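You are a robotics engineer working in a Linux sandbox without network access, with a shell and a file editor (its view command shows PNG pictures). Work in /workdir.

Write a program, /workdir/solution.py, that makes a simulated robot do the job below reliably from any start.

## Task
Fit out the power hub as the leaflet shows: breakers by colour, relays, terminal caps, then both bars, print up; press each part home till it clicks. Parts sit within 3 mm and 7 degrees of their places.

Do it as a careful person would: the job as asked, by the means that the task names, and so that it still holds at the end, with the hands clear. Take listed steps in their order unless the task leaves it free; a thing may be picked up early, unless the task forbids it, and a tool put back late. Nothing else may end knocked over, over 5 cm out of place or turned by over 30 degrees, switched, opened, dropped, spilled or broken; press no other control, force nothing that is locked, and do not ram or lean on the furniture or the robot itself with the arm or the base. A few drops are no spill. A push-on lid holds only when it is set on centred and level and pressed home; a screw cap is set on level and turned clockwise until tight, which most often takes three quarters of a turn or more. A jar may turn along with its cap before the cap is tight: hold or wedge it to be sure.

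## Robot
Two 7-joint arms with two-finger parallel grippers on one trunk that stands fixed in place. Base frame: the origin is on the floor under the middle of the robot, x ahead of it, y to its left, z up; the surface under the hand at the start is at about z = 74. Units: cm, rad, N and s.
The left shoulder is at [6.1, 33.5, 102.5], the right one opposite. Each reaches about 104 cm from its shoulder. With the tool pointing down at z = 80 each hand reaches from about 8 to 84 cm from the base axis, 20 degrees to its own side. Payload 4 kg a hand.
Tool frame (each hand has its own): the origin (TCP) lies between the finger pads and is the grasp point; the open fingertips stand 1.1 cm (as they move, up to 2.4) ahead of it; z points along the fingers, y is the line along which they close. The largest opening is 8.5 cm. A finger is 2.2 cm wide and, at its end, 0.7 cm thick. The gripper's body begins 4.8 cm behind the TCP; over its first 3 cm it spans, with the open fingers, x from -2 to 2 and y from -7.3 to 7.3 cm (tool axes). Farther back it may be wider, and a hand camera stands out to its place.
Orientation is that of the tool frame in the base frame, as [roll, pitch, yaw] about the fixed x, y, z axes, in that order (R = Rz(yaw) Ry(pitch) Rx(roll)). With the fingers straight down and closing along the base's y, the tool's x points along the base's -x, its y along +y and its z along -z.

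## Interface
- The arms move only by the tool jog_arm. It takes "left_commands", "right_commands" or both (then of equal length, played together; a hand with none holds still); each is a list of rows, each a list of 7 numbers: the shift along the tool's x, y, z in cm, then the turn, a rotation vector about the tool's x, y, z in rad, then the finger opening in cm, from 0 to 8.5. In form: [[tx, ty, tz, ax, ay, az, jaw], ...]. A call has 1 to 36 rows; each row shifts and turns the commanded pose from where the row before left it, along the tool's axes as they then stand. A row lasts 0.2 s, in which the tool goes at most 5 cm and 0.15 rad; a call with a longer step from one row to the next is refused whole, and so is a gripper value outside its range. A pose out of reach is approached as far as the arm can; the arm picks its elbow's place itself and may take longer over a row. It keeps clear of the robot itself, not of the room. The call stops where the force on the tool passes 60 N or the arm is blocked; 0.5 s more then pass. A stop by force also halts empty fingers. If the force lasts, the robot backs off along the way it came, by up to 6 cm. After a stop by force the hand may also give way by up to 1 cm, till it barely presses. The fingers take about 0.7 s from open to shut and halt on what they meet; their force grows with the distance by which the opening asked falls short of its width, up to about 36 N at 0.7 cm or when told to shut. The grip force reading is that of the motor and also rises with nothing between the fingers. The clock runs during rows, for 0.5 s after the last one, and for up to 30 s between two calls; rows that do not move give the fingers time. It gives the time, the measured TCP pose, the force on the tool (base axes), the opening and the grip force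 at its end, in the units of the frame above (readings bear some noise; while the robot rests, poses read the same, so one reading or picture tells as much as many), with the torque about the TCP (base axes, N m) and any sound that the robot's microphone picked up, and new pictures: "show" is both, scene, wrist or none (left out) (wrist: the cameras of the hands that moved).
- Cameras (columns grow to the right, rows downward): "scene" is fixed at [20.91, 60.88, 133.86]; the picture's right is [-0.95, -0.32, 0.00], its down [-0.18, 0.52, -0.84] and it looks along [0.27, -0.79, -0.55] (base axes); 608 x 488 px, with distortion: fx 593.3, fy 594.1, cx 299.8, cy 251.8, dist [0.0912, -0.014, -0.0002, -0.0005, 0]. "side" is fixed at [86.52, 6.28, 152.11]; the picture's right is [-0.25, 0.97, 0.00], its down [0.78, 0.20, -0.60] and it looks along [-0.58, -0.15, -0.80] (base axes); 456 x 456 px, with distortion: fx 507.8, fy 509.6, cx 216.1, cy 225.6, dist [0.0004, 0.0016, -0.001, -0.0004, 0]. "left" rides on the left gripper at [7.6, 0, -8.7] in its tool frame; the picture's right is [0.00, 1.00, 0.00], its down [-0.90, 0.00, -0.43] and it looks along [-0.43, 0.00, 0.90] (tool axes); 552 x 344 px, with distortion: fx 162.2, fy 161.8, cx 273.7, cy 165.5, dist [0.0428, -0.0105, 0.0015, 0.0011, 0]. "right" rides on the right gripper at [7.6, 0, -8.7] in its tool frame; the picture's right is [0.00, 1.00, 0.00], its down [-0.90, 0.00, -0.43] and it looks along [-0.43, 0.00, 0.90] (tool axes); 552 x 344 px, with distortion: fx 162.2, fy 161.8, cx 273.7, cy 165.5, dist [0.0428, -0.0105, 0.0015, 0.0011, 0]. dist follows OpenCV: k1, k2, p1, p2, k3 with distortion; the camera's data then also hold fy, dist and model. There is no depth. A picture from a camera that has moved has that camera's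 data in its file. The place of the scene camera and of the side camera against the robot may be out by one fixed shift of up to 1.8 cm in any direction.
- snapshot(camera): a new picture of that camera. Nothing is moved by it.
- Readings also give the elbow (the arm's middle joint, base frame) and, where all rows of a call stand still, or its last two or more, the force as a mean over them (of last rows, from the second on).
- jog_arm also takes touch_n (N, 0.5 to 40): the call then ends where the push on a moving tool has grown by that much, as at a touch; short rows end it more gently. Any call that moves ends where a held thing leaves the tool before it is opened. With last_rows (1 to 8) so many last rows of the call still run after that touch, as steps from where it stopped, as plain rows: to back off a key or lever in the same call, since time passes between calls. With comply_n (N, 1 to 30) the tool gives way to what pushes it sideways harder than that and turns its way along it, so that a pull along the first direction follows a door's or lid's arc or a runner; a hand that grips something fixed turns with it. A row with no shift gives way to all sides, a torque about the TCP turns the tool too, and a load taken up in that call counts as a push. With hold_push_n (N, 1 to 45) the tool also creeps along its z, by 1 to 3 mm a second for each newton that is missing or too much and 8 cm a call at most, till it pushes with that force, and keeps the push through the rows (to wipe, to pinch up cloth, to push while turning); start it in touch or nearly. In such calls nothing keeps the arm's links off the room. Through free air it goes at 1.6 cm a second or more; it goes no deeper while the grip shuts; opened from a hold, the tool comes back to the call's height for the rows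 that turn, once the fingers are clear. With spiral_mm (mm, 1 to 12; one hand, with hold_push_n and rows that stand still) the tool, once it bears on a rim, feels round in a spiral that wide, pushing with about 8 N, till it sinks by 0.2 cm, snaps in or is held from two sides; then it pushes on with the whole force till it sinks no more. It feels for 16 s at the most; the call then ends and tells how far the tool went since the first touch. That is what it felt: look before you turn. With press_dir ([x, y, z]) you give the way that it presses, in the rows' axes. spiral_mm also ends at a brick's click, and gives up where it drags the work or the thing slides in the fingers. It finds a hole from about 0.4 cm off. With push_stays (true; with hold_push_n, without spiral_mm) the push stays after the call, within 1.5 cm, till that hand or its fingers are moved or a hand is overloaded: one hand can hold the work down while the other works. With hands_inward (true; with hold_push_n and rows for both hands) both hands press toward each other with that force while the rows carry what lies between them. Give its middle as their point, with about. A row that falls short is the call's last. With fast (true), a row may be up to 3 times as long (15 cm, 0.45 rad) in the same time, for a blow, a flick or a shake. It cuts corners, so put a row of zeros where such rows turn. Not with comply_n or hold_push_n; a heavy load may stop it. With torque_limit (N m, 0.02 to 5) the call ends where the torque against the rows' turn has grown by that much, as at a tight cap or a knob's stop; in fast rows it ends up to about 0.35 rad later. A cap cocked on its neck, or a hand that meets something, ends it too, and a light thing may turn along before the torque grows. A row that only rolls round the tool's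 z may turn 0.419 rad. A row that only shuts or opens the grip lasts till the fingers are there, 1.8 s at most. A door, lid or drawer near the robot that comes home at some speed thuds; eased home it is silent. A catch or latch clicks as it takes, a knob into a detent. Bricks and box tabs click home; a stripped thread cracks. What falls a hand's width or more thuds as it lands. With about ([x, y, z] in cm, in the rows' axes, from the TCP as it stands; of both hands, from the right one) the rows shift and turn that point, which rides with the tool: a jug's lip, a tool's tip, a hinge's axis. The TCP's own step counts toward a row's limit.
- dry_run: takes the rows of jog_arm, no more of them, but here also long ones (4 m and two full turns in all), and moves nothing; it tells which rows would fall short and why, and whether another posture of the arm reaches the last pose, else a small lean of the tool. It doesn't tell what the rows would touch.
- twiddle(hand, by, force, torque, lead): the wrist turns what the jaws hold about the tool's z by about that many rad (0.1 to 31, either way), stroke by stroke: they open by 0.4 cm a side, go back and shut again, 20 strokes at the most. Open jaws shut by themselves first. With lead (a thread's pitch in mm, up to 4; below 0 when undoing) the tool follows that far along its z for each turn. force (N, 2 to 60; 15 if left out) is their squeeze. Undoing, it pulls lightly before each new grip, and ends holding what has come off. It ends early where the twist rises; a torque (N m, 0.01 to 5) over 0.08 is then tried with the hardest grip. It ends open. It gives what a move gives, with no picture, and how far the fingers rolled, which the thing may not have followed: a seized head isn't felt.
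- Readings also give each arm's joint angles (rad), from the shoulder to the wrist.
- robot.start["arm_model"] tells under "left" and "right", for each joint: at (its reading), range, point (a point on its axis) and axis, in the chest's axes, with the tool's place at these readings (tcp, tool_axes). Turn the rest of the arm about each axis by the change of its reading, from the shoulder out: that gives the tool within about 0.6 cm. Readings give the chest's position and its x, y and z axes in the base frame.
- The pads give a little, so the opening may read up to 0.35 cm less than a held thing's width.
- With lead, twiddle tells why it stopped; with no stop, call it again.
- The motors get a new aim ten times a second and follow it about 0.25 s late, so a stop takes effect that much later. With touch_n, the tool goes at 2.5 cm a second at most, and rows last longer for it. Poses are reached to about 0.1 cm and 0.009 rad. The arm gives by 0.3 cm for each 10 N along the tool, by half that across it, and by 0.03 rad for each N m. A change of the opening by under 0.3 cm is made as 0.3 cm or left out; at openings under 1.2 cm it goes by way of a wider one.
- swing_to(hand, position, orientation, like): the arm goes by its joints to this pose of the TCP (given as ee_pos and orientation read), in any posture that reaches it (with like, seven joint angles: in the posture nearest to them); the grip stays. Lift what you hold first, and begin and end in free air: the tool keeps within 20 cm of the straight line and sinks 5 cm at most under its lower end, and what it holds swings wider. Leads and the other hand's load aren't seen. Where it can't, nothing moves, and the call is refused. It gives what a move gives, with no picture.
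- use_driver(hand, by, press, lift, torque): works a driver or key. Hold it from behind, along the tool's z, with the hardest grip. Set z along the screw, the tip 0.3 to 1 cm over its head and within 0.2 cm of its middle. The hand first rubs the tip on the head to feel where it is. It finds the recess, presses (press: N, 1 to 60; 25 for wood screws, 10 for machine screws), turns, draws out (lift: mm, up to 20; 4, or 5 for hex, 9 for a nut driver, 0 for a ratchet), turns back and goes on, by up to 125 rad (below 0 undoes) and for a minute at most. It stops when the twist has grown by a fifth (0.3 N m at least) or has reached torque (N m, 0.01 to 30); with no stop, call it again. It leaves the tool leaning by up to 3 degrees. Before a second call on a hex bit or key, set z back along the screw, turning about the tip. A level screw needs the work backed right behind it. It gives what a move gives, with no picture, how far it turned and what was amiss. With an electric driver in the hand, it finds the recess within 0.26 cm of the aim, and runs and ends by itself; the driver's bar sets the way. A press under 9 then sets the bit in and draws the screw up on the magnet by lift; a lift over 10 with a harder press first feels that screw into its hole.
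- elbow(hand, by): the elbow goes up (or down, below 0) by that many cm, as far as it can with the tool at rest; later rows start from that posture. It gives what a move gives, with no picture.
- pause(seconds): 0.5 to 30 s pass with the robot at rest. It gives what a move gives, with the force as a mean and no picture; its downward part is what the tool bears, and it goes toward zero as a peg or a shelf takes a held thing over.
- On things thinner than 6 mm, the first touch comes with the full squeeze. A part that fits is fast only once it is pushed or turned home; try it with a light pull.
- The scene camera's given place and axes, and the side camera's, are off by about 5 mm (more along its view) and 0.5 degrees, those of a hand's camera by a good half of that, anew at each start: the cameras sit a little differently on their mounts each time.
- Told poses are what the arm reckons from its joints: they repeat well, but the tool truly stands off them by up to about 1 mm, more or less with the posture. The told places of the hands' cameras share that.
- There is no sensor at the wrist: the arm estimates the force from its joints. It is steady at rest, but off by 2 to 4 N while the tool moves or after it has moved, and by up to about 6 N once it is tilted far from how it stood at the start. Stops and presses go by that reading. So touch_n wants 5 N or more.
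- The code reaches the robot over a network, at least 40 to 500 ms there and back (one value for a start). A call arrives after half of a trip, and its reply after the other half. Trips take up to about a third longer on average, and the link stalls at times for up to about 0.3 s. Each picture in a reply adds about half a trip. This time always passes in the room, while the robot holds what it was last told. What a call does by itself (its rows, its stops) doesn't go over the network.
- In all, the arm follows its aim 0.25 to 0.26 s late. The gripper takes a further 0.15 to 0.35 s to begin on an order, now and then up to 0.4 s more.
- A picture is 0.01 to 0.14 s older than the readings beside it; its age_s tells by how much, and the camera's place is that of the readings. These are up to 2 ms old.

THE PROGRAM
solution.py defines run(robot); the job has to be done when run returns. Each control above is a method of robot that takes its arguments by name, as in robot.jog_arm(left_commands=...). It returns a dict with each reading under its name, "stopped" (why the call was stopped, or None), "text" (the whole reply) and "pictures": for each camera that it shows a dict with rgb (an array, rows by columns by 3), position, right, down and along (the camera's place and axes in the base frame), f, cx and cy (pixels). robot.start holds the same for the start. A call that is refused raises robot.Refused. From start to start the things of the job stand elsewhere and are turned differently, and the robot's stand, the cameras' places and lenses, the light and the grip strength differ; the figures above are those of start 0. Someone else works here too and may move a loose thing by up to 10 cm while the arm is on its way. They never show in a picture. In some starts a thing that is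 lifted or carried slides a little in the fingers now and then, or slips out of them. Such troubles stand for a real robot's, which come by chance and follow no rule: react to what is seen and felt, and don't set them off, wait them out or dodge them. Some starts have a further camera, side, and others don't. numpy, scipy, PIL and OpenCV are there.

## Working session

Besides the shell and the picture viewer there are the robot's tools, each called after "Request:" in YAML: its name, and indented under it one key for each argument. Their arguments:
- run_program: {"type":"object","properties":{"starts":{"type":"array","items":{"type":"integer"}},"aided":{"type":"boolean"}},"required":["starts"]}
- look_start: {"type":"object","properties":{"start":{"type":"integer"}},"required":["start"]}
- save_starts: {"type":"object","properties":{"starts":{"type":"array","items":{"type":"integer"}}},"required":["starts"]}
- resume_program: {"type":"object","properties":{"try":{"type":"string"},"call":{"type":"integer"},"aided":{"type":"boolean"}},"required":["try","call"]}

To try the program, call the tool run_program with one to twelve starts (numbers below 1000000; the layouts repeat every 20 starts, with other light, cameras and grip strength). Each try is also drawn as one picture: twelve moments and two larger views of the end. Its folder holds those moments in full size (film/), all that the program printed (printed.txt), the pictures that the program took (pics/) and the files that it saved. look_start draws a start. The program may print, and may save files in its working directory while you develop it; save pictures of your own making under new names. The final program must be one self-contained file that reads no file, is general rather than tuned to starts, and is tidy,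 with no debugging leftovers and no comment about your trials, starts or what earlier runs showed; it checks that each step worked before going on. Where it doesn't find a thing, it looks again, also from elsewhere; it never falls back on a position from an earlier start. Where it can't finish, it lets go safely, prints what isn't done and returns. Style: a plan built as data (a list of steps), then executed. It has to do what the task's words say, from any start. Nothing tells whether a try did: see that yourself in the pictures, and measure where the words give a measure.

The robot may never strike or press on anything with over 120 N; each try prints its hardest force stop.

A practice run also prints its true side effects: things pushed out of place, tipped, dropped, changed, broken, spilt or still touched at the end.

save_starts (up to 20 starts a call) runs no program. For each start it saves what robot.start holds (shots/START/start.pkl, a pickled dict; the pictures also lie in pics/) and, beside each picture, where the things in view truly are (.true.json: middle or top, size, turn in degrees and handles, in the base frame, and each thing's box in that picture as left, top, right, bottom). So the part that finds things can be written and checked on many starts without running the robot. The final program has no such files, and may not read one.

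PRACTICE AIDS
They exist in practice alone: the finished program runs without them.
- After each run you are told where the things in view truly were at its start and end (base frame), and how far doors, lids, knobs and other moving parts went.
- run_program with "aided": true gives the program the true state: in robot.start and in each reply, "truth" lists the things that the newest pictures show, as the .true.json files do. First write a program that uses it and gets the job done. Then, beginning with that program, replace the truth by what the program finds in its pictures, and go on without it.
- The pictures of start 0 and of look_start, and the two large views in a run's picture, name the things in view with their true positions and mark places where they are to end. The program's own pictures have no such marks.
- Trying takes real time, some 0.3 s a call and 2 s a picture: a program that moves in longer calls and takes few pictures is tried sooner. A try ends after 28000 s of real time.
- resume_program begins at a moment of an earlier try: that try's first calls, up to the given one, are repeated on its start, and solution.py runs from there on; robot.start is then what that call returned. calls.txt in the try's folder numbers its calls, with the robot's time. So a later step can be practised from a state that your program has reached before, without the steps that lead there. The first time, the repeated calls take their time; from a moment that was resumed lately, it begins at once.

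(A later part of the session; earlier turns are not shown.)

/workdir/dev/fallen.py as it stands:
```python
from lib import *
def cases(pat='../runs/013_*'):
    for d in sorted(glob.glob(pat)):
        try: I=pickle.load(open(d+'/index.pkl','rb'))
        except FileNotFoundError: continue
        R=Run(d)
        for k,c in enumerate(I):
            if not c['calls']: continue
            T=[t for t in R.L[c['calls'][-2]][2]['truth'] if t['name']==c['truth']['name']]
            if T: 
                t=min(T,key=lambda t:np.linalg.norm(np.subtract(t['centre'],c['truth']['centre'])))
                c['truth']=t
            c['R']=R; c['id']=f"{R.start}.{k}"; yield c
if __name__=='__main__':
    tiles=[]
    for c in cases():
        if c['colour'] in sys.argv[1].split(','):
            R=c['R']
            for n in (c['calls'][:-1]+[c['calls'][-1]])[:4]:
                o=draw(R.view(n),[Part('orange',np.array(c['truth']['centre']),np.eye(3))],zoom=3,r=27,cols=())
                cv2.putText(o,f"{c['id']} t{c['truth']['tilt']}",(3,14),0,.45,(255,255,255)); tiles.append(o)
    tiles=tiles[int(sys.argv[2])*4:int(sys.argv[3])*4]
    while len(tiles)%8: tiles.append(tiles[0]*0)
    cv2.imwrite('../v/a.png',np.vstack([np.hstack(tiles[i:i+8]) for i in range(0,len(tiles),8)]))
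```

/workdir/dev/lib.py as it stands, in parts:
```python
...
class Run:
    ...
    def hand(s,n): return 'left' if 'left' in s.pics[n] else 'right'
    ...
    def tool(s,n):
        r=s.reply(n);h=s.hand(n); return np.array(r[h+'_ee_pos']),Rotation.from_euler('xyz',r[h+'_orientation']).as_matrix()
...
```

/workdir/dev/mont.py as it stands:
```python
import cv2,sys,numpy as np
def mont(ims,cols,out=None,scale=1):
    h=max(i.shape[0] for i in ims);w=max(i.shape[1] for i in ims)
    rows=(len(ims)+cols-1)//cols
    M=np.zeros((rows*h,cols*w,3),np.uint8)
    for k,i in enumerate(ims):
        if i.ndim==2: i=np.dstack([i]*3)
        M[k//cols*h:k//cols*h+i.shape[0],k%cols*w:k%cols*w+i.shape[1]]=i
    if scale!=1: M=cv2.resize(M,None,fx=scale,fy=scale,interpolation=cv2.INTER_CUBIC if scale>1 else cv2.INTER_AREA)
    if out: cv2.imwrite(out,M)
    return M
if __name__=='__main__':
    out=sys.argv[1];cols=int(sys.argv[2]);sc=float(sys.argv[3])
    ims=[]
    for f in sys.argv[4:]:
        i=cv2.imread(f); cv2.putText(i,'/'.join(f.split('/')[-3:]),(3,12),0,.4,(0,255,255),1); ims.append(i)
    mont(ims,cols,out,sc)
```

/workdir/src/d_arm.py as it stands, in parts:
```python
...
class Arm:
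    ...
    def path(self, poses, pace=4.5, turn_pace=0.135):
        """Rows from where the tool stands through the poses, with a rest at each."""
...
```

```bash
cd /workdir; cat dev/drops.py dev/harness.py dev/build.py dev/lib.py; ls runs | tail -20; for s in 120; do grep -v "^  lead\|^  press\|^  check\|^  held\|^  rack\|^  gripped" runs/015_start$s/log.txt | cut -c1-260 | tail -80; done
```

```text
_plain_run = _run
def _run(robot):
    rng = np.random.default_rng(int(abs(robot.start['left_ee_pos'][0]) * 1000))
    seats = [s for g in LEAFLET for s in g]
    doomed = {seats[k] for k in [*rng.choice(10, 2, replace=False), rng.choice([10, 11]), rng.choice([12, 13])]}
    if rng.random() < 0.5: doomed.add(seats[rng.choice([14, 15])])
    line_up = Job.line_up
    def dropping(self, grip, seat):
        if seat not in doomed: return line_up(self, grip, seat)
        doomed.remove(seat); arm = grip.arm; here = arm.pose
        rows = arm.path([here.at_height(CRUISE), grip.put.at_height(CRUISE)])
        k = max(rng.integers(1, len(rows)) - 1, 1)
        arm.play(rows[:k] + [r[:6] + [arm.gap + 1.2] for r in rows[k:k + 3]]); arm.play(arm.still(2)); arm.yaw = arm.yaw_by_wrist(here.yaw)
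        print('  DROPPED at', arm.pose.at.round(1))
        raise Trouble('DROPPED')
    Job.line_up = dropping
    _plain_run(robot)


import pickle as _pickle, traceback as _tb
_run = run
class _Spy:
    def __init__(s, robot):
        s._r = robot; s.start = robot.start; s.Refused = robot.Refused; s.log = []; s.n = 0; s.last = robot.start; s.rel = None; s.p = np.zeros(3)
        s.known = [(x['name'], np.array(x['centre'])) for x in robot.start.get('truth', [])]
    def __getattr__(s, name):
        def call(**k):
            r = getattr(s._r, name)(**k); s.n += 1
            s.log.append((s.n, name, k, {a: b for a, b in r.items() if a != 'pictures'}))
            if 'clock' in r: s.last = r
            odd = [x for x in r['text'].split('\n') if not x.startswith(('left_', 'right_', 'chest', 'clock', 'left joints', 'right joints', 'heard: snap', 'truth'))]
            if r.get('stopped') or (odd and name == 'jog_arm' and not r.get('pictures')): print('    !', s.n, r.get('stopped'), odd[:3])
            if r.get('truth') and name == 'jog_arm':
                hand = 'left' if 'left_commands' in k else 'right'
                from scipy.spatial.transform import Rotation as _R
                tcp = np.array(r[hand + '_ee_pos']); ax = _R.from_euler('xyz', r[hand + '_orientation']).as_matrix()
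                p = tcp + 3 * ax[:, 2]
                t = min(r['truth'], key=lambda t: np.linalg.norm(np.array(t['centre']) - p) - 3 * ('bar' in t['name'] and abs(r[hand + '_finger_gap'] - 1.7) < 0.3))
                rel = (np.array(t['centre']) - tcp) @ ax
                if r[hand + '_gripper_force'] > 15 and r[hand + '_finger_gap'] > 0.5:
                    if s.rel is None: s.rel = (rel, t['tilt'])
                    elif np.abs(rel - s.rel[0]).max() > 0.17 or abs(t['tilt'] - s.rel[1]) > 2:
                        print('    SLID', s.n, t['name'], (rel - s.rel[0]).round(2), 'tilt', t['tilt'], 'yaw', t['yaw']); s.rel = (rel, t['tilt'])
                else: s.rel = None
                now = [(x['name'], np.array(x['centre']), x) for x in r['truth']]
                for nm, c, x in now:
                    if s.known and not any(nm == a and np.linalg.norm(c - b) < 0.5 for a, b in s.known) and not (s.rel is not None and x is t) and np.linalg.norm(c - s.p) > 2.5:
                        print('    MOVED', s.n, nm, x['centre'], x['yaw'], 'tilt', x['tilt'], 'tcp', tcp)
                    s.known.append((nm, c)) if not any(nm == a and np.linalg.norm(c - b) < 0.5 for a, b in s.known) else 0
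                s.p = p
            return r
        return call
def run(robot):
    import sys
    spy = _Spy(robot); out = sys.stdout; sys.stdout = open('log.txt', 'w')
    try: _run(spy)
    except Exception: print(_tb.format_exc())
    finally:
        _pickle.dump(spy.log, open('log.pkl', 'wb')); sys.stdout.close(); sys.stdout = out
        print(''.join(l[:170].replace('Could not yet fit the','').rstrip() + '\n' for l in open('log.txt') if l.startswith(('Could', 'The hub', 'Not', 'Trace', 'While')) and 'DROPPED' not in l or 'NO CLICK' in l or 'Error' in l)[-700:], 'calls', spy.n, 'clock', spy.last['clock'])
import glob,sys
src=''.join(open(f).read() for f in sorted(glob.glob('/workdir/src/[a-z]_*.py')))
if sys.argv[1]=='final': src=''.join(l for l in src.splitlines(True) if not l.rstrip().endswith('#dev'))
else:
    src+=open('/workdir/dev/harness.py').read()
    for extra in sys.argv[2:]: src+=open(f'/workdir/dev/{extra}.py').read()
compile(src,'s','exec'); open('/workdir/solution.py','w').write(src); print(len(src.splitlines()),'lines')
import glob,json,pickle,cv2,numpy as np,time,sys
src=''.join(open(f).read() for f in sorted(glob.glob('/workdir/src/[a-z]_*.py')))
exec(compile(src,'sol','exec'))
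from mont import mont
np.set_printoptions(precision=3,suppress=True,linewidth=160)
def pic(f):
    p=json.load(open(f[:-4]+'.json')); p['rgb']=cv2.imread(f)[...,::-1].copy(); return p
HT=pickle.load(open('/workdir/dev/hubs_true.pkl','rb'))
def draw(v,parts,zoom=5,r=45,cols=((0,255,0),(255,0,255),(255,255,0)),tint=None):
    c=v.project(parts[0].centre).round().astype(int)
    im=v.picture['rgb'][...,::-1] if tint is None else np.dstack([(tint*255).astype(np.uint8)]*3)
    M=np.array([[zoom,0,-(c[0]-r)*zoom+(zoom-1)/2],[0,zoom,-(c[1]-r)*zoom+(zoom-1)/2]],float)
    o=cv2.warpAffine(np.ascontiguousarray(im),M,(2*r*zoom,)*2,flags=cv2.INTER_CUBIC)
    for p,k in zip(parts,cols):
        for q in outline(v,p,.1)[1]: cv2.circle(o,tuple(int(round(x)) for x in M@np.r_[q,1]),1,k,-1)
    return o
COL={'relay':'blue','retaining bar':'white'}
col=lambda t:COL.get(t['name'],t['name'].split()[0])
class Run:
    def __init__(s,d):
        import re,os
        s.d=d; s.L={n:(name,k,r) for n,name,k,r in pickle.load(open(d+'/log.pkl','rb'))}
        s.start=int(re.search(r'start(\d+)',d).group(1)); s.hub0=Hub(*HT[s.start%20],0); s.cal={}
        s.pics={int(os.path.basename(f).split('_')[0]):f for f in sorted(glob.glob(d+'/pics/*.png')) if 'left' in f or 'right' in f}; s.pics.pop(0,None)
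        s.pics=dict(zip([n for n,(name,k,r) in s.L.items() if k.get('show') or name=='snapshot'],[s.pics[n] for n in sorted(s.pics)]))
        txt=open(d+('/log.txt' if os.path.exists(d+'/log.txt') else '/printed.txt')).read()
        for h in('left','right'):
            m=re.search(r'cal %s \[(.*?)\] \[(.*?)\] \[(.*?)\]'%h,txt,re.S)
            if m: f,hb,w=[np.array(g.split(),float) for g in m.groups()]; s.cal[h]=(f,w,Hub(*hb))
    def hand(s,n): return 'left' if 'left' in s.pics[n] else 'right'
    def view(s,n): return View(pic(s.pics[n]),*s.cal.get(s.hand(n),(np.zeros(6),np.ones(3)))[:2])
    def reply(s,n):
        while 'clock' not in s.L[n][2]: n-=1
        return s.L[n][2]
    def tool(s,n):
        r=s.reply(n);h=s.hand(n); return np.array(r[h+'_ee_pos']),Rotation.from_euler('xyz',r[h+'_orientation']).as_matrix()
    def holding(s,n): return s.reply(n)[s.hand(n)+'_gripper_force']>15 and s.reply(n)[s.hand(n)+'_finger_gap']>.5
    def near(s,n,drop=3):
        p=s.tool(n)[0]-[0,0,drop]; t=min(s.L[n][2]['truth'],key=lambda t:np.linalg.norm(np.array(t['centre'])-p)); return t,np.linalg.norm(np.array(t['centre'])-p)
    def part(s,n,t):
        c=col(t); off=np.r_[np.array(s.cal[s.hand(n)][2][:2])-s.hub0[:2],0]
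        return Part(c,np.array(t['centre'])+off+[0,0,KIND_OF[c].blades/2],spin(np.radians(t['yaw'])+np.pi/2))
013_start101
013_start103
013_start106
013_start108
013_start111
013_start113
013_start116
013_start118
014_start10
014_start12
014_start15
014_start16
014_start19
014_start4
015_start120
015_start121
015_start122
015_start123
015_start125
015_start127
  DROPPED at [49.4  0.2 87.1]
Could not yet fit the blue relay at 6.2 cm in the near row: DROPPED
  spots [49.  0. 76.] [(2.7, array([53.5, -6.2]))]
  inspect right 4 at [53.5 -6.2 76.3] score 0.82 [52.64 -5.71 79.21] tilt 35 foot 77.16 [([55.5, -5.0, 77.7], 0), ([55.5, -7.4, 77.7], 0)]
== Seat(colour='blue', u=-3.0, v=6.2)
  grip gap 2.64 off [ 0.05  0.03 -0.01] F [0.3  1.29 3.42] lean -0.60>-0.00 yaw -1.08>-1.57 cost 11.1
    SLID 236 relay [-0.02  0.04  0.01] tilt 4 yaw 0.0
    SLID 259 relay [ 0.05 -0.04 -0.09] tilt 1 yaw 0.0
Could not yet fit the blue relay at 6.2 cm in the near row: the part didn't find its seat
  spots [32. -9. 76.] [(3.8, array([31.7, -9.1]))]
  inspect right 4 at [31.7 -9.1 76.3] score 0.78 [31.46 -8.98 75.85] tilt 0 foot 74.00 [([31.4, -8.9, 75.9], 0)]
== Seat(colour='blue', u=-3.0, v=6.2)
  look right 0.70 moved [ 0.05 -0.02  0.  ] -0.8 at [31.51 -9.   76.45] yaw 89.2 rack 0.0
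  grip gap 2.6 off [-0.01  0.03  0.02] F [-1.37  0.26  0.86] lean 0.00>-0.00 yaw -0.01>-1.57 cost 0.3
== Seat(colour='red', u=3.0, v=10.3)
  look right 0.84 moved [-0.03 -0.05  0.  ] 1.2 at [35.62  9.12 75.  ] yaw -4.2 rack 0.0
  grip gap 2.2 off [ 0.06  0.01 -0.01] F [-1.18  1.68  1.41] lean 0.00>0.00 yaw 0.00>-1.57 cost 1.8
== Seat(colour='black', u=-3.0, v=10.3)
  look right 0.86 moved [-0.03 -0.02  0.  ] -1.6 at [ 32.14 -16.96  75.  ] yaw -2.1 rack 0.0
  grip gap 2.16 off [ 0.04 -0.03  0.02] F [-1.51  0.36  0.11] lean 0.00>0.00 yaw -1.57>-1.57 cost 1.5
    ! 355 None ['heard: thud']
    MOVED 355 black terminal cap [20.3, -4.8, 69.1] -156.0 tilt 62 tcp [49.45  4.33 87.05]
    ! 356 None ['heard: thud, thud']
    MOVED 356 black terminal cap [-2.8, -50.1, 1.1] 55.0 tilt 90 tcp [49.45  4.33 87.09]
  DROPPED at [49.4  4.3 87.1]
Could not yet fit the black cap at 10.3 cm in the near row: DROPPED
    MOVED 357 black terminal cap [-11.5, -62.6, 1.1] -125.0 tilt 90 tcp [49.45  4.33 87.1 ]
    MOVED 358 black terminal cap [-21.6, -77.2, 1.1] 55.0 tilt 90 tcp [ 42.04 -41.02 105.05]
  spots [49.  4. 76.] [(2.4, array([56.3,  6.6])), (2.4, array([50.5, -2.8])), (2.4, array([56.3, -2.8])), (2.4, array([46.3,  5.4]))]
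  inspect left 4 at [56.3  6.6 76.3] score 0.40 [55.85  6.35 75.43] tilt 153 foot 74.09 []
  inspect left 4 at [50.5 -2.8 76.3] score 0.35 [46.43 -0.48 73.82] tilt 150 foot 72.45 [([49.5, -5.0, 77.7], 0)]
  spots [49. 14. 76.] [(2.4, array([47.5,  7. ])), (2.3, array([56.1, -4.2])), (2.0, array([57.3,  1. ])), (2.0, array([51.9,  0.2]))]
  inspect left 4 at [47.5  7.  76.3] score 0.51 [46.64  6.37 74.33] tilt 84 foot 73.14 []
  inspect right 4 at [56.1 -4.2 76.3] score 0.44 [57.27 -0.09 78.49] tilt 23 foot 77.15 [([55.5, -5.0, 77.7], 0)]
  spots [53. -6. 76.] [(2.7, array([52.1,  0.6])), (2.2, array([ 56.1, -17.2])), (2.1, array([ 49.9, -17.2])), (2.0, array([55.9, -9. ]))]
  inspect right 4 at [52.1  0.6 76.3] score 0.59 [51.62  0.45 77.21] tilt 71 foot 75.85 []
== Seat(colour='black', u=-3.0, v=10.3)
  grip gap 0.0 off [-0.04 -0.    0.03] F [-1.62 -2.53 -0.78] lean 0.00>-0.33 yaw -0.01>-0.00 cost 11.5
Could not yet fit the black cap at 10.3 cm in the near row: the fingers closed to 0.0 cm instead of 2.2
  spots [52.  0. 76.] [(2.9, array([52.1,  0.4])), (2.3, array([50.5, -2.4])), (2.2, array([46.3, -0. ])), (2.1, array([46.3,  4.6]))]
  inspect left 4 at [52.1  0.4 76.3] score 0.56 [51.55  0.54 77.25] tilt 73 foot 75.91 []
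== Seat(colour='black', u=-3.0, v=10.3)
  grip gap 0.0 off [ 0.04 -0.01 -0.  ] F [ 1.85 -0.39  0.38] lean 0.00>-0.30 yaw -0.05>0.00 cost 11.1
Could not yet fit the black cap at 10.3 cm in the near row: the fingers closed to 0.0 cm instead of 2.2
  spots [52.  1. 76.] [(2.8, array([52.1,  0.4])), (2.3, array([56.1, -2.4])), (2.2, array([50.5, -2.4])), (2.1, array([46.3, -0.4]))]
  inspect left 4 at [52.1  0.4 76.3] score 0.53 [51.63  0.56 77.  ] tilt 90 foot 75.90 []
== Seat(colour='black', u=-3.0, v=10.3)
Could not yet fit the black cap at 10.3 cm in the near row: the black part can't be gripped
loose whi:0.87:33.7,-3.8,20 whi:0.79:41.0,-8.5,173 whi:0.34:63.3,-17.9,176 whi:0.25:66.7,-29.0,40
racks [(array([44.8, 16.9, 75. ]), np.float64(-89.1), np.float64(13.9)), (array([ 43.2, -27.4,  75. ]), np.float64(90.1), np.float64(13.8))]
loose whi:0.87:33.7,-3.8,20 whi:0.79:41.0,-8.5,173 whi:0.34:63.3,-17.9,176 whi:0.25:64.7,7.3,175 whi:0.25:66.7,-29.0,40
racks [(array([44.8, 16.9, 75. ]), np.float64(-89.1), np.float64(13.9)), (array([ 43.2, -27.4,  75. ]), np.float64(90.1), np.float64(13.8))]
== Seat(colour='black', u=-3.0, v=10.3)
Could not yet fit the black cap at 10.3 cm in the near row: no black part is in sight
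  spots [ 52. -25.  76.] [(2.3, array([ 47.5, -18.8])), (2.3, array([ 56.9, -18.8])), (2.3, array([ 53.5, -18.8])), (1.6, array([ 46.3, -12.8]))]
  inspect right 4 at [ 47.5 -18.8  76.3] score 0.49 [ 46.36 -15.54  75.5 ] tilt 60 foot 74.05 []
  inspect right 4 at [ 56.9 -18.8  76.3] score 0.37 [ 55.5  -18.41  75.58] tilt 16 foot 74.31 []
  spots [ 50. -26.  76.] [(2.1, array([ 53.5, -18.8])), (1.8, array([ 46.1, -15.6])), (1.5, array([57.7, -9. ])), (1.4, array([52.1, -6.4]))]
  inspect right 4 at [ 53.5 -18.8  76.3] score 0.38 [ 55.48 -18.41  75.54] tilt 10 foot 74.36 []
  inspect right 4 at [ 46.1 -15.6  76.3] score 0.60 [ 46.62 -17.09  74.31] tilt 90 foot 73.22 []
  spots [ 61. -15.  76.] [(2.2, array([51.3,  1. ])), (2.1, array([ 65.7, -15.4])), (2.1, array([49.7, -2. ])), (2.0, array([ 66.5, -11.4]))]
  inspect right 4 at [51.3  1.  76.3] score 0.51 [51.69  0.24 76.91] tilt 71 foot 75.55 [([49.5, 0.2, 77.9], 1)]
  inspect right 3 at [ 65.7 -15.4  76.3] score 0.66 [ 65.92 -11.72  79.  ] tilt 104 foot 77.73 []
== Seat(colour='black', u=-3.0, v=10.3)
Could not yet fit the black cap at 10.3 cm in the near row: the black part can't be gripped
  spots [ 42. -41.  76.] [(1.3, array([ 45.1, -19.8]))]
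  inspect right 4 at [ 45.1 -19.8  76.3] score 0.62 [ 46.59 -15.14  74.41] tilt 90 foot 73.31 []
  spots [ 43. -40.  76.] [(0.9, array([ 45.5, -16.6]))]
  inspect right 4 at [ 45.5 -16.6  76.3] score 0.49 [ 46.22 -16.69  75.74] tilt 83 foot 74.53 []
  spots [ 50. -26.  76.] [(2.3, array([ 56.9, -18.8])), (1.5, array([ 46.1, -10.4])), (1.5, array([52.1, -6.4])), (1.4, array([46.1, -8. ]))]
  inspect right 4 at [ 56.9 -18.8  76.3] score 0.36 [ 55.37 -18.36  75.42] tilt 8 foot 74.27 []
  inspect right 4 at [ 46.1 -10.4  76.3] score 0.36 [ 46.14 -10.87  75.57] tilt 24 foot 74.20 []
  spots [ 34. -24.  76.] [(2.2, array([ 24.7, -28.9])), (1.6, array([ 21.3, -22.9])), (1.5, array([ 24.7, -23.7])), (1.3, array([ 21.5, -12.9]))]
  inspect right 4 at [ 24.7 -28.9  76.3] score 0.00 None []
  inspect right 4 at [ 21.3 -22.9  76.3] score 0.40 [ 23.07 -18.5   72.19] tilt 165 foot 70.96 []
  spots [ 61. -15.  76.] [(2.3, array([51.3,  1. ])), (2.1, array([ 66.5, -11.6])), (2.1, array([49.5, -2. ])), (2.1, array([58.1,  1.2]))]
  inspect right 4 at [51.3  1.  76.3] score 0.61 [51.6   0.47 77.2 ] tilt 67 foot 75.80 [([49.5, 0.2, 77.9], 1)]
== Seat(colour='black', u=-3.0, v=10.3)
Could not yet fit the black cap at 10.3 cm in the near row: the black part can't be gripped
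Not done: fit the black cap at 10.3 cm in the near row; check the caps; fit the white bar at -3.8 cm in the far row; fit the white bar at -3.8 cm in the near row; check the bars; take the hands away
```

```bash
cd /workdir; for s in 121 122 123 125 127; do echo "######## $s"; grep -v "^  lead\|^  press\|^  check\|^  held\|^  rack\|^  gripped\|^  look\|^loose\|^racks\|^cal\|^hub\|^  close" runs/015_start$s/log.txt | awk '/DROPPED at/{p=1} /^==/{n++} {if(p)print}' | grep -v "^  grip gap .* lean 0.00>-\?0.00" | uniq | cut -c1-200 | grep -v "^==" ; done
```

```text
######## 121
  DROPPED at [49.6 -2.5 86.8]
Could not yet fit the green breaker at -1.4 cm in the near row: DROPPED
  spots [50. -2. 76.] [(2.8, array([ 38. , -17.2]))]
  inspect right 4 at [ 38.  -17.2  76.3] score 0.93 [ 37.46 -17.59  75.29] tilt 68 foot 73.98 [([37.3, -17.5, 75.3], 69)]
Could not yet fit the green breaker at -1.4 cm in the near row: the green part can't be gripped
Could not yet fit the green breaker at -8.6 cm in the near row: the fingers closed to 0.0 cm instead of 0.9
  spots [ 39. -17.  76.] [(3.8, array([ 37.8, -17.6]))]
  inspect right 4 at [ 37.8 -17.6  76.3] score 0.91 [ 37.48 -17.58  75.24] tilt 67 foot 73.92 [([37.3, -17.5, 75.3], 69)]
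Could not yet fit the green breaker at -8.6 cm in the near row: the green part can't be gripped
Could not yet fit the green breaker at -8.6 cm in the near row: the fingers closed to 0.0 cm instead of 0.9
  spots [ 39. -17.  76.] [(3.8, array([ 37.8, -17.6]))]
  inspect right 4 at [ 37.8 -17.6  76.3] score 0.92 [ 37.48 -17.6   75.25] tilt 67 foot 73.94 [([37.3, -17.5, 75.3], 69)]
Could not yet fit the green breaker at -8.6 cm in the near row: the green part can't be gripped
  spots [ 42. -41.  76.] [(2.7, array([ 39. , -20.6]))]
  inspect right 4 at [ 39.  -20.6  76.3] score 0.83 [ 38.59 -21.28  76.33] tilt 0 foot 74.63 [([38.4, -21.3, 76.4], 0)]
Could not yet fit the green breaker at -8.6 cm in the near row: the green part can't be gripped
  spots [ 42. -41.  76.] [(2.6, array([ 39. , -20.6]))]
  inspect right 4 at [ 39.  -20.6  76.3] score 0.82 [ 38.57 -21.28  76.35] tilt 0 foot 74.65 [([38.4, -21.3, 76.4], 0)]
Could not yet fit the green breaker at -8.6 cm in the near row: the green part can't be gripped
  spots [ 42. -41.  76.] [(2.6, array([ 39. , -20.6]))]
  inspect right 4 at [ 39.  -20.6  76.3] score 0.83 [ 38.6  -21.3   76.31] tilt 0 foot 74.61 [([38.4, -21.3, 76.4], 0)]
Could not yet fit the green breaker at -8.6 cm in the near row: the green part can't be gripped
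Not done: fit the green breaker at -8.6 cm in the near row; check the breakers; fit the yellow breaker at 1.0 cm in the far row; fit the orange breaker at -1.4 cm in the far row; fit the green breaker
######## 122
  DROPPED at [ 37.2 -23.7  87. ]
Could not yet fit the green breaker at -8.6 cm in the near row: DROPPED
  spots [ 37. -24.  76.] [(3.5, array([ 41.4, -18.9]))]
  inspect right 4 at [ 41.4 -18.9  76.3] score 0.89 [ 42.01 -18.04  74.45] tilt 90 foot 74.00 [([42.0, -18.0, 74.4], 90)]
  grip gap 2.88 off [ 0.05 -0.01 -0.05] F [0.56 0.49 1.16] lean 0.50>-1.07 yaw -4.78>-1.57 cost 26.4
    SLID 93 green breaker [ 0.11  0.11 -0.04] tilt 30 yaw 90.0
    SLID 94 green breaker [-0.   -0.04  0.09] tilt 0 yaw 90.0
    MOVED 99 green breaker [49.5, -14.6, 77.7] 91.0 tilt 0 tcp [ 49.6  -14.67  81.75]
    MOVED 150 orange breaker [50.9, -21.4, 74.4] 41.0 tilt 90 tcp [ 52.89 -18.38  86.94]
  DROPPED at [ 52.9 -18.4  87. ]
Could not yet fit the orange breaker at -6.2 cm in the far row: DROPPED
  spots [ 53. -18.  76.] [(3.3, array([ 50.4, -21.5]))]
  inspect right 4 at [ 50.4 -21.5  76.3] score 0.83 [ 51.03 -21.42  74.45] tilt 90 foot 74.00 [([50.9, -21.4, 74.4], 90)]
  inspect right 4 at [34.5 -0.1 74.7] score 0.81 [34.21 -0.21 74.45] tilt 90 foot 74.00 [([34.1, -0.1, 74.4], 90)]
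  grip gap 2.88 off [ 0.03 -0.01  0.03] F [0.31 1.14 1.16] lean 0.50>-1.07 yaw -3.13>-1.57 cost 26.0
    SLID 209 orange breaker [0.07 0.09 0.01] tilt 0 yaw -90.0
    MOVED 239 relay [45.4, 8.4, 75.6] -157.0 tilt 92 tcp [54.73  9.41 86.99]
  DROPPED at [54.7  9.4 87. ]
Could not yet fit the blue relay at 6.2 cm in the far row: DROPPED
  spots [55.  9. 76.] [(3.4, array([45. ,  9.1]))]
  inspect left 4 at [45.   9.1 76.3] score 0.70 [45.32  8.67 75.3 ] tilt 90 foot 74.00 [([45.4, 8.6, 75.4], 93)]
  grip gap 2.6 off [ 0.   -0.04  0.05] F [ 1.63 -0.6   0.79] lean 0.65>-0.92 yaw -1.06>-0.00 cost 11.9
    SLID 322 relay [-0.03 -0.05 -0.  ] tilt 3 yaw 0.0
  inspect right 4 at [34.6 -0.1 76.6] score 0.75 [34.84 -0.09 75.85] tilt 0 foot 74.00 [([34.7, 0.0, 75.9], 0)]
  grip gap 2.6 off [ 0.    0.01 -0.04] F [ 0.   -0.83  1.64] lean 0.05>0.05 yaw -0.02>-1.57 cost 0.9
    MOVED 390 black terminal cap [33.5, 8.1, 75.3] 139.0 tilt 109 tcp [49.65  4.27 86.88]
    MOVED 391 black terminal cap [34.3, 3.2, 75.1] -67.0 tilt 90 tcp [49.65  4.23 86.89]
  DROPPED at [49.6  4.2 86.9]
Could not yet fit the black cap at 10.3 cm in the near row: DROPPED
  spots [50.  4. 76.] [(2.4, array([52.2,  0.7])), (2.3, array([56.4, -2.9])), (2.3, array([56.4,  6.5])), (2.3, array([46.4,  5.7]))]
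  inspect left 4 at [52.2  0.7 76.3] score 0.61 [51.59  0.6  77.25] tilt 45 foot 75.77 []
Could not yet fit the black cap at 10.3 cm in the near row: the black part can't be gripped
Could not yet fit the black cap at 10.3 cm in the near row: the fingers closed to 2.67 cm instead of 2.2
  spots [34.  3. 76.] [(3.7, array([34.4,  3.1])), (2.0, array([ 45.2, -16.7])), (1.7, array([22.2, -2.5])), (1.6, array([25.2, 10.3]))]
  inspect right 4 at [34.4  3.1 76.3] score 0.82 [34.41  3.06 75.1 ] tilt 90 foot 74.00 [([34.3, 3.1, 75.1], 90)]
  grip gap 2.2 off [-0.05 -0.01  0.06] F [-0.3  -0.03  2.07] lean -1.10>0.47 yaw 0.40>-0.00 cost 16.8
    SLID 512 black terminal cap [0.06 0.05 0.02] tilt 1 yaw -73.0
  inspect left 4 at [34.6  5.8 75.1] score 0.81 [34.52  5.89 75.  ] tilt 0 foot 74.00 [([34.5, 5.8, 75.0], 0)]
The hub is fitted out.
######## 123
  DROPPED at [48.  22.9 87. ]
Could not yet fit the orange breaker at -1.4 cm in the far row: DROPPED
  spots [48. 23. 76.] [(3.3, array([47.5, 24.9])), (0.0, array([38.1, 16.1]))]
  inspect left 4 at [47.5 24.9 76.3] score 0.90 [47.34 24.83 76.32] tilt 0 foot 74.62 [([47.4, 24.9, 76.4], 0)]
    MOVED 169 yellow breaker [44.5, -10.2, 75.4] -65.0 tilt 90 tcp [ 46.82 -11.36  86.96]
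  DROPPED at [ 46.8 -11.4  86.9]
Could not yet fit the yellow breaker at -8.6 cm in the far row: DROPPED
  spots [ 47. -11.  76.] [(2.8, array([ 44.1, -10.5]))]
  inspect right 4 at [ 44.1 -10.5  76.3] score 0.83 [ 44.6  -10.11  75.45] tilt 90 foot 74.00 [([44.5, -10.2, 75.4], 90)]
  grip gap 0.87 off [-0.   -0.   -0.01] F [0.31 1.3  1.76] lean 0.50>-1.07 yaw 0.43>-3.14 cost 15.5
    SLID 191 yellow breaker [0.03 0.01 0.04] tilt 44 yaw 90.0
    SLID 192 yellow breaker [-0.04  0.06  0.  ] tilt 0 yaw 90.0
    MOVED 207 relay [50.4, 10.5, 79.0] 98.0 tilt 180 tcp [55.56 10.27 86.97]
  DROPPED at [55.5 10.4 87. ]
Could not yet fit the blue relay at 6.2 cm in the far row: DROPPED
  spots [55. 10. 76.] [(3.4, array([50.3, 10.5])), (1.4, array([64.1, 18.3]))]
  inspect left 4 at [50.3 10.5 76.3] score 0.81 [50.36 10.47 79.05] tilt 180 foot 77.20 [([50.4, 10.5, 79.0], 180)]
  grip gap 2.6 off [-0.07  0.02 -0.02] F [-0.88 -0.89  1.15] lean -0.95>0.62 yaw 1.70>0.52 cost 11.4
    SLID 432 relay [ 0.11 -0.04 -0.01] tilt 90 yaw 130.0
  inspect left 4 at [31.5 13.2 75.4] score 0.74 [30.92 12.8  75.3 ] tilt 90 foot 74.00 [([31.0, 12.8, 75.3], 90)]
  grip gap 2.6 off [ 0.02 -0.    0.01] F [ 0.99 -1.75  3.55] lean -0.95>0.62 yaw 0.50>0.52 cost 11.1
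    SLID 682 relay [0.02 0.03 0.1 ] tilt 1 yaw -150.0
  inspect left 4 at [31.6 10.1 76.6] score 0.73 [31.49 10.   75.85] tilt 0 foot 74.00 [([31.6, 10.0, 75.9], 0)]
    ! 749 None ['heard: thud']
    MOVED 749 black terminal cap [39.7, 11.3, 75.2] 11.0 tilt 169 tcp [49.48 14.51 86.93]
  DROPPED at [49.5 14.5 87. ]
Could not yet fit the black cap at 10.3 cm in the near row: DROPPED
  spots [49. 14. 76.] [(3.3, array([39.7, 11.1])), (2.4, array([56.1,  6.9])), (2.4, array([46.1, 15.3])), (2.4, array([56.3, 16.5]))]
  inspect left 4 at [39.7 11.1 76.3] score 0.81 [39.54 11.1  75.  ] tilt 180 foot 74.00 [([39.6, 11.1, 75.0], 180)]
    MOVED 939 retaining bar [39.9, -4.1, 74.5] -81.0 tilt 0 tcp [39.61  9.52 80.  ]
  grip gap 2.21 off [0.04 0.03 0.01] F [-0.2   0.38  0.9 ] lean 0.50>-1.07 yaw 1.57>-0.00 cost 17.1
    SLID 943 black terminal cap [-0.05 -0.04 -0.02] tilt 90 yaw -90.0
  inspect left 4 at [31.6 16.2 75.2] score 0.91 [31.52 16.09 75.1 ] tilt 90 foot 74.00 [([31.6, 16.1, 75.1], 90)]
  grip gap 2.21 off [ 0.02 -0.01  0.05] F [ 0.27 -0.91  3.63] lean -1.10>0.47 yaw -0.01>1.05 cost 16.9
    SLID 1005 black terminal cap [ 0.03 -0.02 -0.05] tilt 179 yaw -16.0
  inspect left 4 at [31.6 16.2 75.1] score 0.80 [31.53 16.05 75.  ] tilt 180 foot 74.00 [([31.6, 16.1, 75.0], 180)]
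  grip gap 2.21 off [0.03 0.01 0.02] F [-0.19  1.37 -0.47] lean 0.50>-1.07 yaw 0.52>-0.00 cost 16.7
    SLID 1166 black terminal cap [-0.02  0.12  0.02] tilt 90 yaw -90.0
  inspect left 4 at [31.5 16.2 75.2] score 0.92 [31.46 15.87 75.1 ] tilt 90 foot 74.00 [([31.5, 15.9, 75.1], 90)]
  grip gap 2.21 off [ 0.04 -0.04  0.  ] F [ 0.07 -1.93  5.03] lean -1.10>0.47 yaw -0.01>1.05 cost 16.9
    SLID 1178 black terminal cap [ 0.04 -0.01 -0.03] tilt 179 yaw 31.0
  inspect left 4 at [31.6 16.2 75.1] score 0.83 [31.52 16.19 75.  ] tilt 180 foot 74.00 [([31.6, 16.2, 75.0], 180)]
  grip gap 2.21 off [-0.   -0.02 -0.03] F [-0.55  0.23 -0.65] lean 0.50>-1.07 yaw 1.05>-0.00 cost 16.8
    SLID 1212 black terminal cap [-0.03  0.04 -0.04] tilt 90 yaw -90.0
  inspect left 4 at [31.5 16.1 75.2] score 0.90 [31.62 16.01 75.1 ] tilt 90 foot 74.00 [([31.7, 16.0, 75.1], 90)]
Could not yet fit the black cap at 10.3 cm in the near row: the part couldn't be turned upright
Could not yet fit the black cap at 10.3 cm in the near row: the part didn't find its seat
  spots [32. 16. 76.] [(3.7, array([31.3, 15.9])), (1.9, array([23.7, -0.7])), (1.8, array([24.3, 22.5])), (1.4, array([24.3, 15.9]))]
  inspect left 4 at [31.3 15.9 76.3] score 0.90 [31.49 16.01 75.14] tilt 96 foot 73.95 [([31.6, 15.9, 75.1], 90)]
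  grip gap 2.21 off [-0.02 -0.    0.02] F [-0.01 -0.85  1.42] lean 0.60>-1.07 yaw 1.57>0.00 cost 18.6
    SLID 1309 black terminal cap [ 0.03  0.03 -0.  ] tilt 6 yaw -158.0
  inspect left 4 at [31.5 16.2 75.1] score 0.80 [31.23 16.1  75.  ] tilt 0 foot 74.00 [([31.3, 16.1, 75.0], 0)]
The hub is fitted out.
######## 125
  DROPPED at [58.4 11.8 87. ]
Could not yet fit the orange breaker at 1.0 cm in the near row: DROPPED
  spots [58. 12. 76.] [(3.1, array([62.8, 24.2]))]
  inspect left 4 at [62.8 24.2 76.3] score 0.90 [62.82 25.11 74.45] tilt 90 foot 74.00 [([62.7, 25.2, 74.4], 90)]
  inspect left 4 at [42.5  6.  74.6] score 0.85 [43.33  5.92 74.45] tilt 90 foot 74.00 [([43.2, 6.0, 74.4], 90)]
  grip gap 2.88 off [0.04 0.01 0.01] F [-0.97  1.12 -0.97] lean 0.50>-1.07 yaw -0.00>1.56 cost 25.5
    SLID 110 orange breaker [-0.03  0.03  0.06] tilt 0 yaw 89.0
    MOVED 238 yellow breaker [47.1, -8.2, 75.0] 173.0 tilt 93 tcp [ 49.44 -22.48  87.01]
  DROPPED at [ 49.4 -22.5  87. ]
Could not yet fit the yellow breaker at -8.6 cm in the far row: DROPPED
  spots [ 49. -22.  76.] [(3.2, array([47. , -9.6]))]
  inspect right 4 at [47.  -9.6 76.3] score 0.85 [46.98 -8.31 74.97] tilt 93 foot 73.94 [([47.1, -8.2, 75.0], 93)]
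  grip gap 3.4 off [-0.03  0.01  0.02] F [ 2.55  0.13 -0.03] lean -0.45>-0.07 yaw -0.01>-0.00 cost 24.3
  inspect right 4 at [ 45.5 -18.1  74.5] score 0.81 [ 45.44 -17.56  74.45] tilt 90 foot 74.00 [([45.5, -17.4, 74.4], 90)]
  grip gap 2.92 off [0.08 0.02 0.02] F [ 0.34  0.94 -0.66] lean 0.50>-1.07 yaw -4.73>-1.58 cost 26.4
    SLID 276 yellow breaker [ 0.12 -0.02  0.  ] tilt 30 yaw 89.0
    SLID 277 yellow breaker [ 0.01 -0.04  0.04] tilt 1 yaw 90.0
    MOVED 291 relay [67.8, -23.0, 75.5] -54.0 tilt 89 tcp [ 58.5  -13.85  87.02]
  DROPPED at [ 58.5 -13.8  87. ]
Could not yet fit the blue relay at 6.2 cm in the far row: DROPPED
  spots [ 58. -14.  76.] [(3.2, array([ 67.7, -23.6]))]
  inspect right 4 at [ 67.7 -23.6  76.3] score 0.73 [ 68.07 -23.04  75.07] tilt 84 foot 73.63 [([68.0, -22.8, 75.3], 90)]
  grip gap 2.6 off [ 0.04 -0.02  0.12] F [0.76 0.9  0.81] lean 0.40>-1.07 yaw -4.30>-0.52 cost 11.4
    SLID 345 relay [ 0.14  0.03 -0.05] tilt 51 yaw 144.0
    SLID 346 relay [ 0.05 -0.02  0.  ] tilt 6 yaw 150.0
  inspect right 4 at [ 36.3 -17.9  76.7] score 0.71 [ 36.64 -18.35  75.85] tilt 0 foot 74.00 [([36.8, -18.2, 75.9], 0)]
    ! 395 None ['heard: thud']
    MOVED 395 red terminal cap [37.9, 6.7, 75.0] 138.0 tilt 0 tcp [41.3   5.67 86.98]
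  DROPPED at [41.3  5.7 87. ]
Could not yet fit the red cap at 10.3 cm in the far row: DROPPED
  spots [41.  6. 76.] [(3.3, array([38.1,  6.6])), (1.3, array([51.2, -4.5])), (1.1, array([51.2, -6.9])), (1.0, array([ 51.4, -14.1]))]
  inspect left 4 at [38.1  6.6 76.3] score 0.81 [38.04  6.66 75.  ] tilt 0 foot 74.00 [([37.9, 6.7, 75.0], 0)]
The hub is fitted out.
######## 127
  DROPPED at [55.7 14.  86.9]
Could not yet fit the orange breaker at 1.0 cm in the near row: DROPPED
  spots [56. 14. 76.] [(3.3, array([55.6, 15.5]))]
  inspect left 4 at [55.6 15.5 76.3] score 0.88 [55.42 15.48 76.35] tilt 0 foot 74.65 [([55.4, 15.5, 76.4], 0)]
  grip gap 0.92 off [0.04 0.   0.07] F [-0.27  0.04  1.43] lean 0.05>0.05 yaw 1.67>-0.00 cost 5.4
    SLID 109 yellow breaker [ 0.09  0.17 -0.01] tilt 2 yaw -90.0
  grip gap 0.92 off [0.04 0.05 0.07] F [ 0.19 -0.67  0.75] lean 0.10>0.10 yaw 1.67>-0.00 cost 4.1
    MOVED 124 orange breaker [61.4, -6.0, 78.6] 4.0 tilt 90 tcp [65.28 -7.54 87.05]
  DROPPED at [65.2 -7.5 87.1]
Could not yet fit the orange breaker at -1.4 cm in the far row: DROPPED
  spots [65. -8. 76.] [(2.6, array([61.8, -6.7]))]
  inspect right 4 at [61.8 -6.7 76.3] score 0.74 [61.34 -6.17 78.65] tilt 90 foot 77.20 [([59.5, -7.4, 77.7], 0), ([61.4, -6.0, 78.6], 90)]
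  grip gap 0.89 off [-0.03  0.15  0.14] F [-6.08  0.66 13.38] lean -0.95>0.62 yaw -1.49>-0.00 cost 20.6
    SLID 150 orange breaker [-0.09  0.1  -0.02] tilt 1 yaw 90.0
    SLID 164 green breaker [0.02 0.07 0.17] tilt 1 yaw 90.0
    SLID 207 relay [ 0.11 -0.09  0.22] tilt 1 yaw -90.0
    MOVED 263 relay [62.7, -4.1, 79.2] -15.0 tilt 178 tcp [5.944e+01 3.000e-02 8.701e+01]
  DROPPED at [59.4  0.  87. ]
Could not yet fit the blue relay at 6.2 cm in the near row: DROPPED
  spots [59.  0. 76.] [(3.1, array([63.6, -4.3]))]
  inspect right 4 at [63.6 -4.3 76.3] score 0.76 [62.46 -4.05 79.05] tilt 180 foot 77.20 [([62.5, -3.9, 79.0], 180), ([65.5, -5.0, 77.7], 0)]
  grip gap 2.59 off [-0.02 -0.45 -0.01] F [-3.14 -4.09  3.71] lean 0.50>-1.07 yaw -0.15>-0.52 cost 18.1
    SLID 369 relay [ 0.04 -0.04  0.12] tilt 91 yaw 4.0
    ! 370 stopped in row 6 (right hand): the force on the tool changed by as much as was asked; the commanded pose now lies on the row's line, as far along as the tool got ["stopped in row 6 (right ha
  inspect left 4 at [44.5  6.  75.7] score 0.73 [45.1   5.63 75.3 ] tilt 90 foot 74.00 [([45.0, 5.7, 75.3], 90)]
  grip gap 2.59 off [-0.07  0.06  0.04] F [-1.22  0.6   3.25] lean 0.65>-0.92 yaw -0.56>-0.00 cost 11.4
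    ! 605 None ['right hand out of reach, approached as far as the arm can: row 22 (row 22: joint 6 at its end (1 is at the shoulder); short by 0.0 cm and 0.087 rad)']
    SLID 605 relay [-0.02  0.05  0.04] tilt 5 yaw -180.0
Could not yet fit the blue relay at 6.2 cm in the near row: the right arm fell short of its goal
  spots [ 50. -18.  76.] [(3.8, array([ 50.8, -18.3]))]
  inspect right 4 at [ 50.8 -18.3  76.3] score 0.71 [ 50.55 -18.31  75.85] tilt 0 foot 74.00 [([50.6, -18.2, 75.9], 0)]
    SLID 630 relay [ 0.07 -0.18  0.07] tilt 1 yaw 90.0
  grip gap 2.21 off [ 0.01 -0.03 -0.01] F [-0.68 -0.43  0.03] lean -0.05>-0.05 yaw 0.00>-1.57 cost 1.8
    ! 640 stopped in row 8 (right hand): the held thing left the tool; the commanded pose is now the measured one ['heard: thud', 'stopped in row 8 (right hand): the held thing left the tool; the comm
    MOVED 640 red terminal cap [54.6, -0.4, 75.5] -41.0 tilt 57 tcp [49.29  2.63 86.93]
    MOVED 641 red terminal cap [51.0, 0.3, 75.1] -174.0 tilt 90 tcp [49.27  2.61 86.9 ]
  DROPPED at [49.3  2.6 86.9]
Could not yet fit the red cap at 10.3 cm in the far row: DROPPED
  spots [49.  3. 76.] [(3.5, array([50.6,  0.1])), (1.3, array([56.2, -4.5])), (1.2, array([ 56.2, -14.1])), (1.1, array([ 56.2, -11.7]))]
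  inspect right 4 at [50.6  0.1 76.3] score 0.86 [50.92  0.11 75.1 ] tilt 90 foot 74.00 [([51.0, 0.3, 75.1], 90)]
  grip gap 2.16 off [ 0.01 -0.01  0.06] F [-0.3  -0.06  0.86] lean -1.10>0.47 yaw 1.68>-0.00 cost 24.9
    SLID 668 red terminal cap [-0.02  0.1   0.07] tilt 1 yaw 80.0
  inspect left 4 at [41.5  5.9 75. ] score 0.80 [41.56  5.9  75.  ] tilt 0 foot 74.00 [([41.5, 5.9, 75.0], 0)]
    SLID 698 black terminal cap [-0.02  0.05 -0.31] tilt 1 yaw -143.0
  DROPPED at [59.4 -9.9 86.9]
Could not yet fit the white bar at -3.8 cm in the near row: DROPPED
  spots [ 59. -10.  76.] [(1.8, array([52.8, -8.3])), (1.2, array([ 57.6, -10.1])), (0.9, array([57.6, -6.3])), (0.9, array([57.6, -3.9]))]
  inspect right 4 at [52.8 -8.3 76.3] score 0.89 [52.61 -8.18 74.5 ] tilt 180 foot 74.00 []
Could not yet fit the white bar at -3.8 cm in the near row: the white part can't be gripped
    SLID 752 retaining bar [-0.09 -0.02  0.  ] tilt 180 yaw -95.0
    SLID 756 retaining bar [0.03 0.05 0.23] tilt 179 yaw -90.0
The hub is fitted out.
```

```bash
cd /workdir/dev; cat t13.py t17.py; cat > t23.py <<'E'
from lib import *
R=Run(sys.argv[1]); 
for n in sorted(R.pics):
    if int(sys.argv[2])<=n<=int(sys.argv[3]): print(n,R.hand(n),R.tool(n)[0],os.path.basename(R.pics[n]) if (os:=__import__('os')) else '')
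E
python3 t23.py ../runs/015_start121 20 60
```

```text
from fallen import *
rng=np.random.default_rng(0); tiles=[]
sel=sys.argv[1].split(',')
for c in cases(sys.argv[2] if len(sys.argv)>2 else '../runs/013_*'):
    if c['colour'] not in sel and c['id'] not in sel: continue
    R=c['R']; t=c['truth']; views=[R.view(n) for n in c['calls'][:-1]]; hub=R.cal[R.hand(c['calls'][0])][2]
    off=np.r_[np.array(hub[:2])-R.hub0[:2],0]; tc=np.array(t['centre'])+off
    known=[seated(hub,Seat(*s)) for s in c['fitted']]+[p for p in (Part(*x) for x in c['loose']) if np.linalg.norm(p.centre-tc)>1.5 and p.kind.blades]
    for v in views:
        for p in known:
            if p.colour==c['colour']: v.cover(p.place(p.corners()))
    boxes=hub_boxes(hub)+[box_of(p) for p in known]+[Box(*b) for b in c['racks']]
    t0=time.time(); sc,p=locate(views,c['colour'],tc+np.r_[rng.uniform(-2,2,2),0],boxes)
    if p is None: print(c['id'],c['colour'],'NONE'); continue
    err=p.place((0,0,-p.kind.blades/2))-tc; tilt=np.degrees(np.arccos(np.clip(p.axes[2,2],-1,1)))
    bad=np.linalg.norm(err)>.3 or abs(tilt-t['tilt'])>8
    print(c['id'],c['colour'][:3],locate.log,err.round(2),f"tilt {tilt:.0f}/{t['tilt']}",right_way_round.log,f'{time.time()-t0:.1f}s','BAD' if bad else '')
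    if bad or c['id'] in sel:
        for v in (views*2)[:4]:
            r=90 if p.kind is BAR else 40
            o=cv2.resize(draw(v,[p],zoom=3,r=r),(160,160)); cv2.putText(o,c['id'],(3,14),0,.45,(255,255,255)); tiles.append(o)
if tiles:
    while len(tiles)%8: tiles.append(tiles[0]*0)
    cv2.imwrite('../v/a.png',np.vstack([np.hstack(tiles[i:i+8]) for i in range(0,len(tiles),8)]))
# offline planner test on the located drops
from t16 import *
from fallen import cases
import os
if not os.path.exists('located.pkl'):
    out=[]
    for c in cases():
        R=c['R']; t=c['truth']; views=[R.view(n) for n in c['calls'][:-1]]; hub=R.cal[R.hand(c['calls'][0])][2]
        tc=np.array(t['centre'])+np.r_[np.array(hub[:2])-R.hub0[:2],0]
        known=[seated(hub,Seat(*s)) for s in c['fitted']]+[p for p in (Part(*x) for x in c['loose']) if np.linalg.norm(p.centre-tc)>1.5 and p.kind.blades]
        for v in views:
            for p in known:
                if p.colour==c['colour']: v.cover(p.place(p.corners()))
        sc,p=locate(views,c['colour'],tc,hub_boxes(hub)+[box_of(p) for p in known]+[Box(*b) for b in c['racks']])
        if p: out.append((c['id'],R.start%20,tuple(hub),tuple(p),c['fitted'],c['loose']))
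    pickle.dump(out,open('located.pkl','wb'))
L=pickle.load(open('located.pkl','rb'))
for id,n,hub,p,fitted,loose in L[int(sys.argv[1])::int(sys.argv[2])]:
    job=setup(n); job.hub=Hub(*hub); p=Part(*p)
    job.fitted=[Seat(*s) for s in fitted]; job.loose=[Sighting(1,Part(*x)) for x in loose]; job.forget(p); job.loose.append(Sighting(9,p))
    if p.kind is not BREAKER: job.fitted=[s for g in LEAFLET for s in g if KIND_OF[s.colour] is BREAKER]
    seat=job.wanted(p.colour)[-1]; t0=time.time(); out=[]
    head=f"{id} {p.colour[:3]} {job.hub.local(p.centre).round(0)} foot {p.foot:.1f} up {p.axes[2].round(1)}"
    for k in range(4):
        if in_seat(p,seated(job.hub,seat)): out.append('INSEAT'); break
        try: g=job.plan_grip(p,seat)
        except Trouble: out.append('FAIL'); break
        out.append(f"{g.arm.hand[0]}{g.cost:.0f} {g.pick.lean:.2f}>{g.put.lean:.2f}")
        if in_seat(g.goal,seated(job.hub,seat)): break
        job.forget(p); p=g.goal; job.loose.append(Sighting(9,p)); out.append(f"up{p.axes[2].round(0).astype(int)}")
    else: out.append('LOOP')
    print(head,'|',' '.join(out),f'{time.time()-t0:.0f}s dry {job.robot.dry}',flush=True)
22 left [47.16 23.28 79.45] 032_left.png
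23 left [47.2  23.33 81.48] 033_left.png
24 left [49.68 -0.1  82.97] 034_left.png
33 left [43.46 24.8  84.  ] 046_left.png
36 left [43.51 24.85 79.54] 050_left.png
37 left [43.52 24.93 81.58] 051_left.png
41 left [53.01 -2.43 93.81] 057_left.png
43 right [ 39.04 -17.24  84.77] 059_right.png
44 right [ 39.56 -31.13  84.7 ] 061_right.png
45 right [ 48.75 -17.22  84.63] 062_right.png
46 right [43.56 -4.48 84.82] 063_right.png
49 right [ 37.1  -14.99  93.93] 068_right.png
50 right [ 52.18 -20.04  93.92] 069_right.png
52 left [37.23 12.94 93.86] 072_left.png
53 left [52.19 17.94 93.84] 073_left.png
55 right [ 34.62 -21.8   83.9 ] 076_right.png
58 right [ 34.51 -21.79  79.53] 079_right.png
59 right [ 34.52 -21.79  81.52] 080_right.png
60 right [49.69 -2.49 83.15] 082_right.png
```

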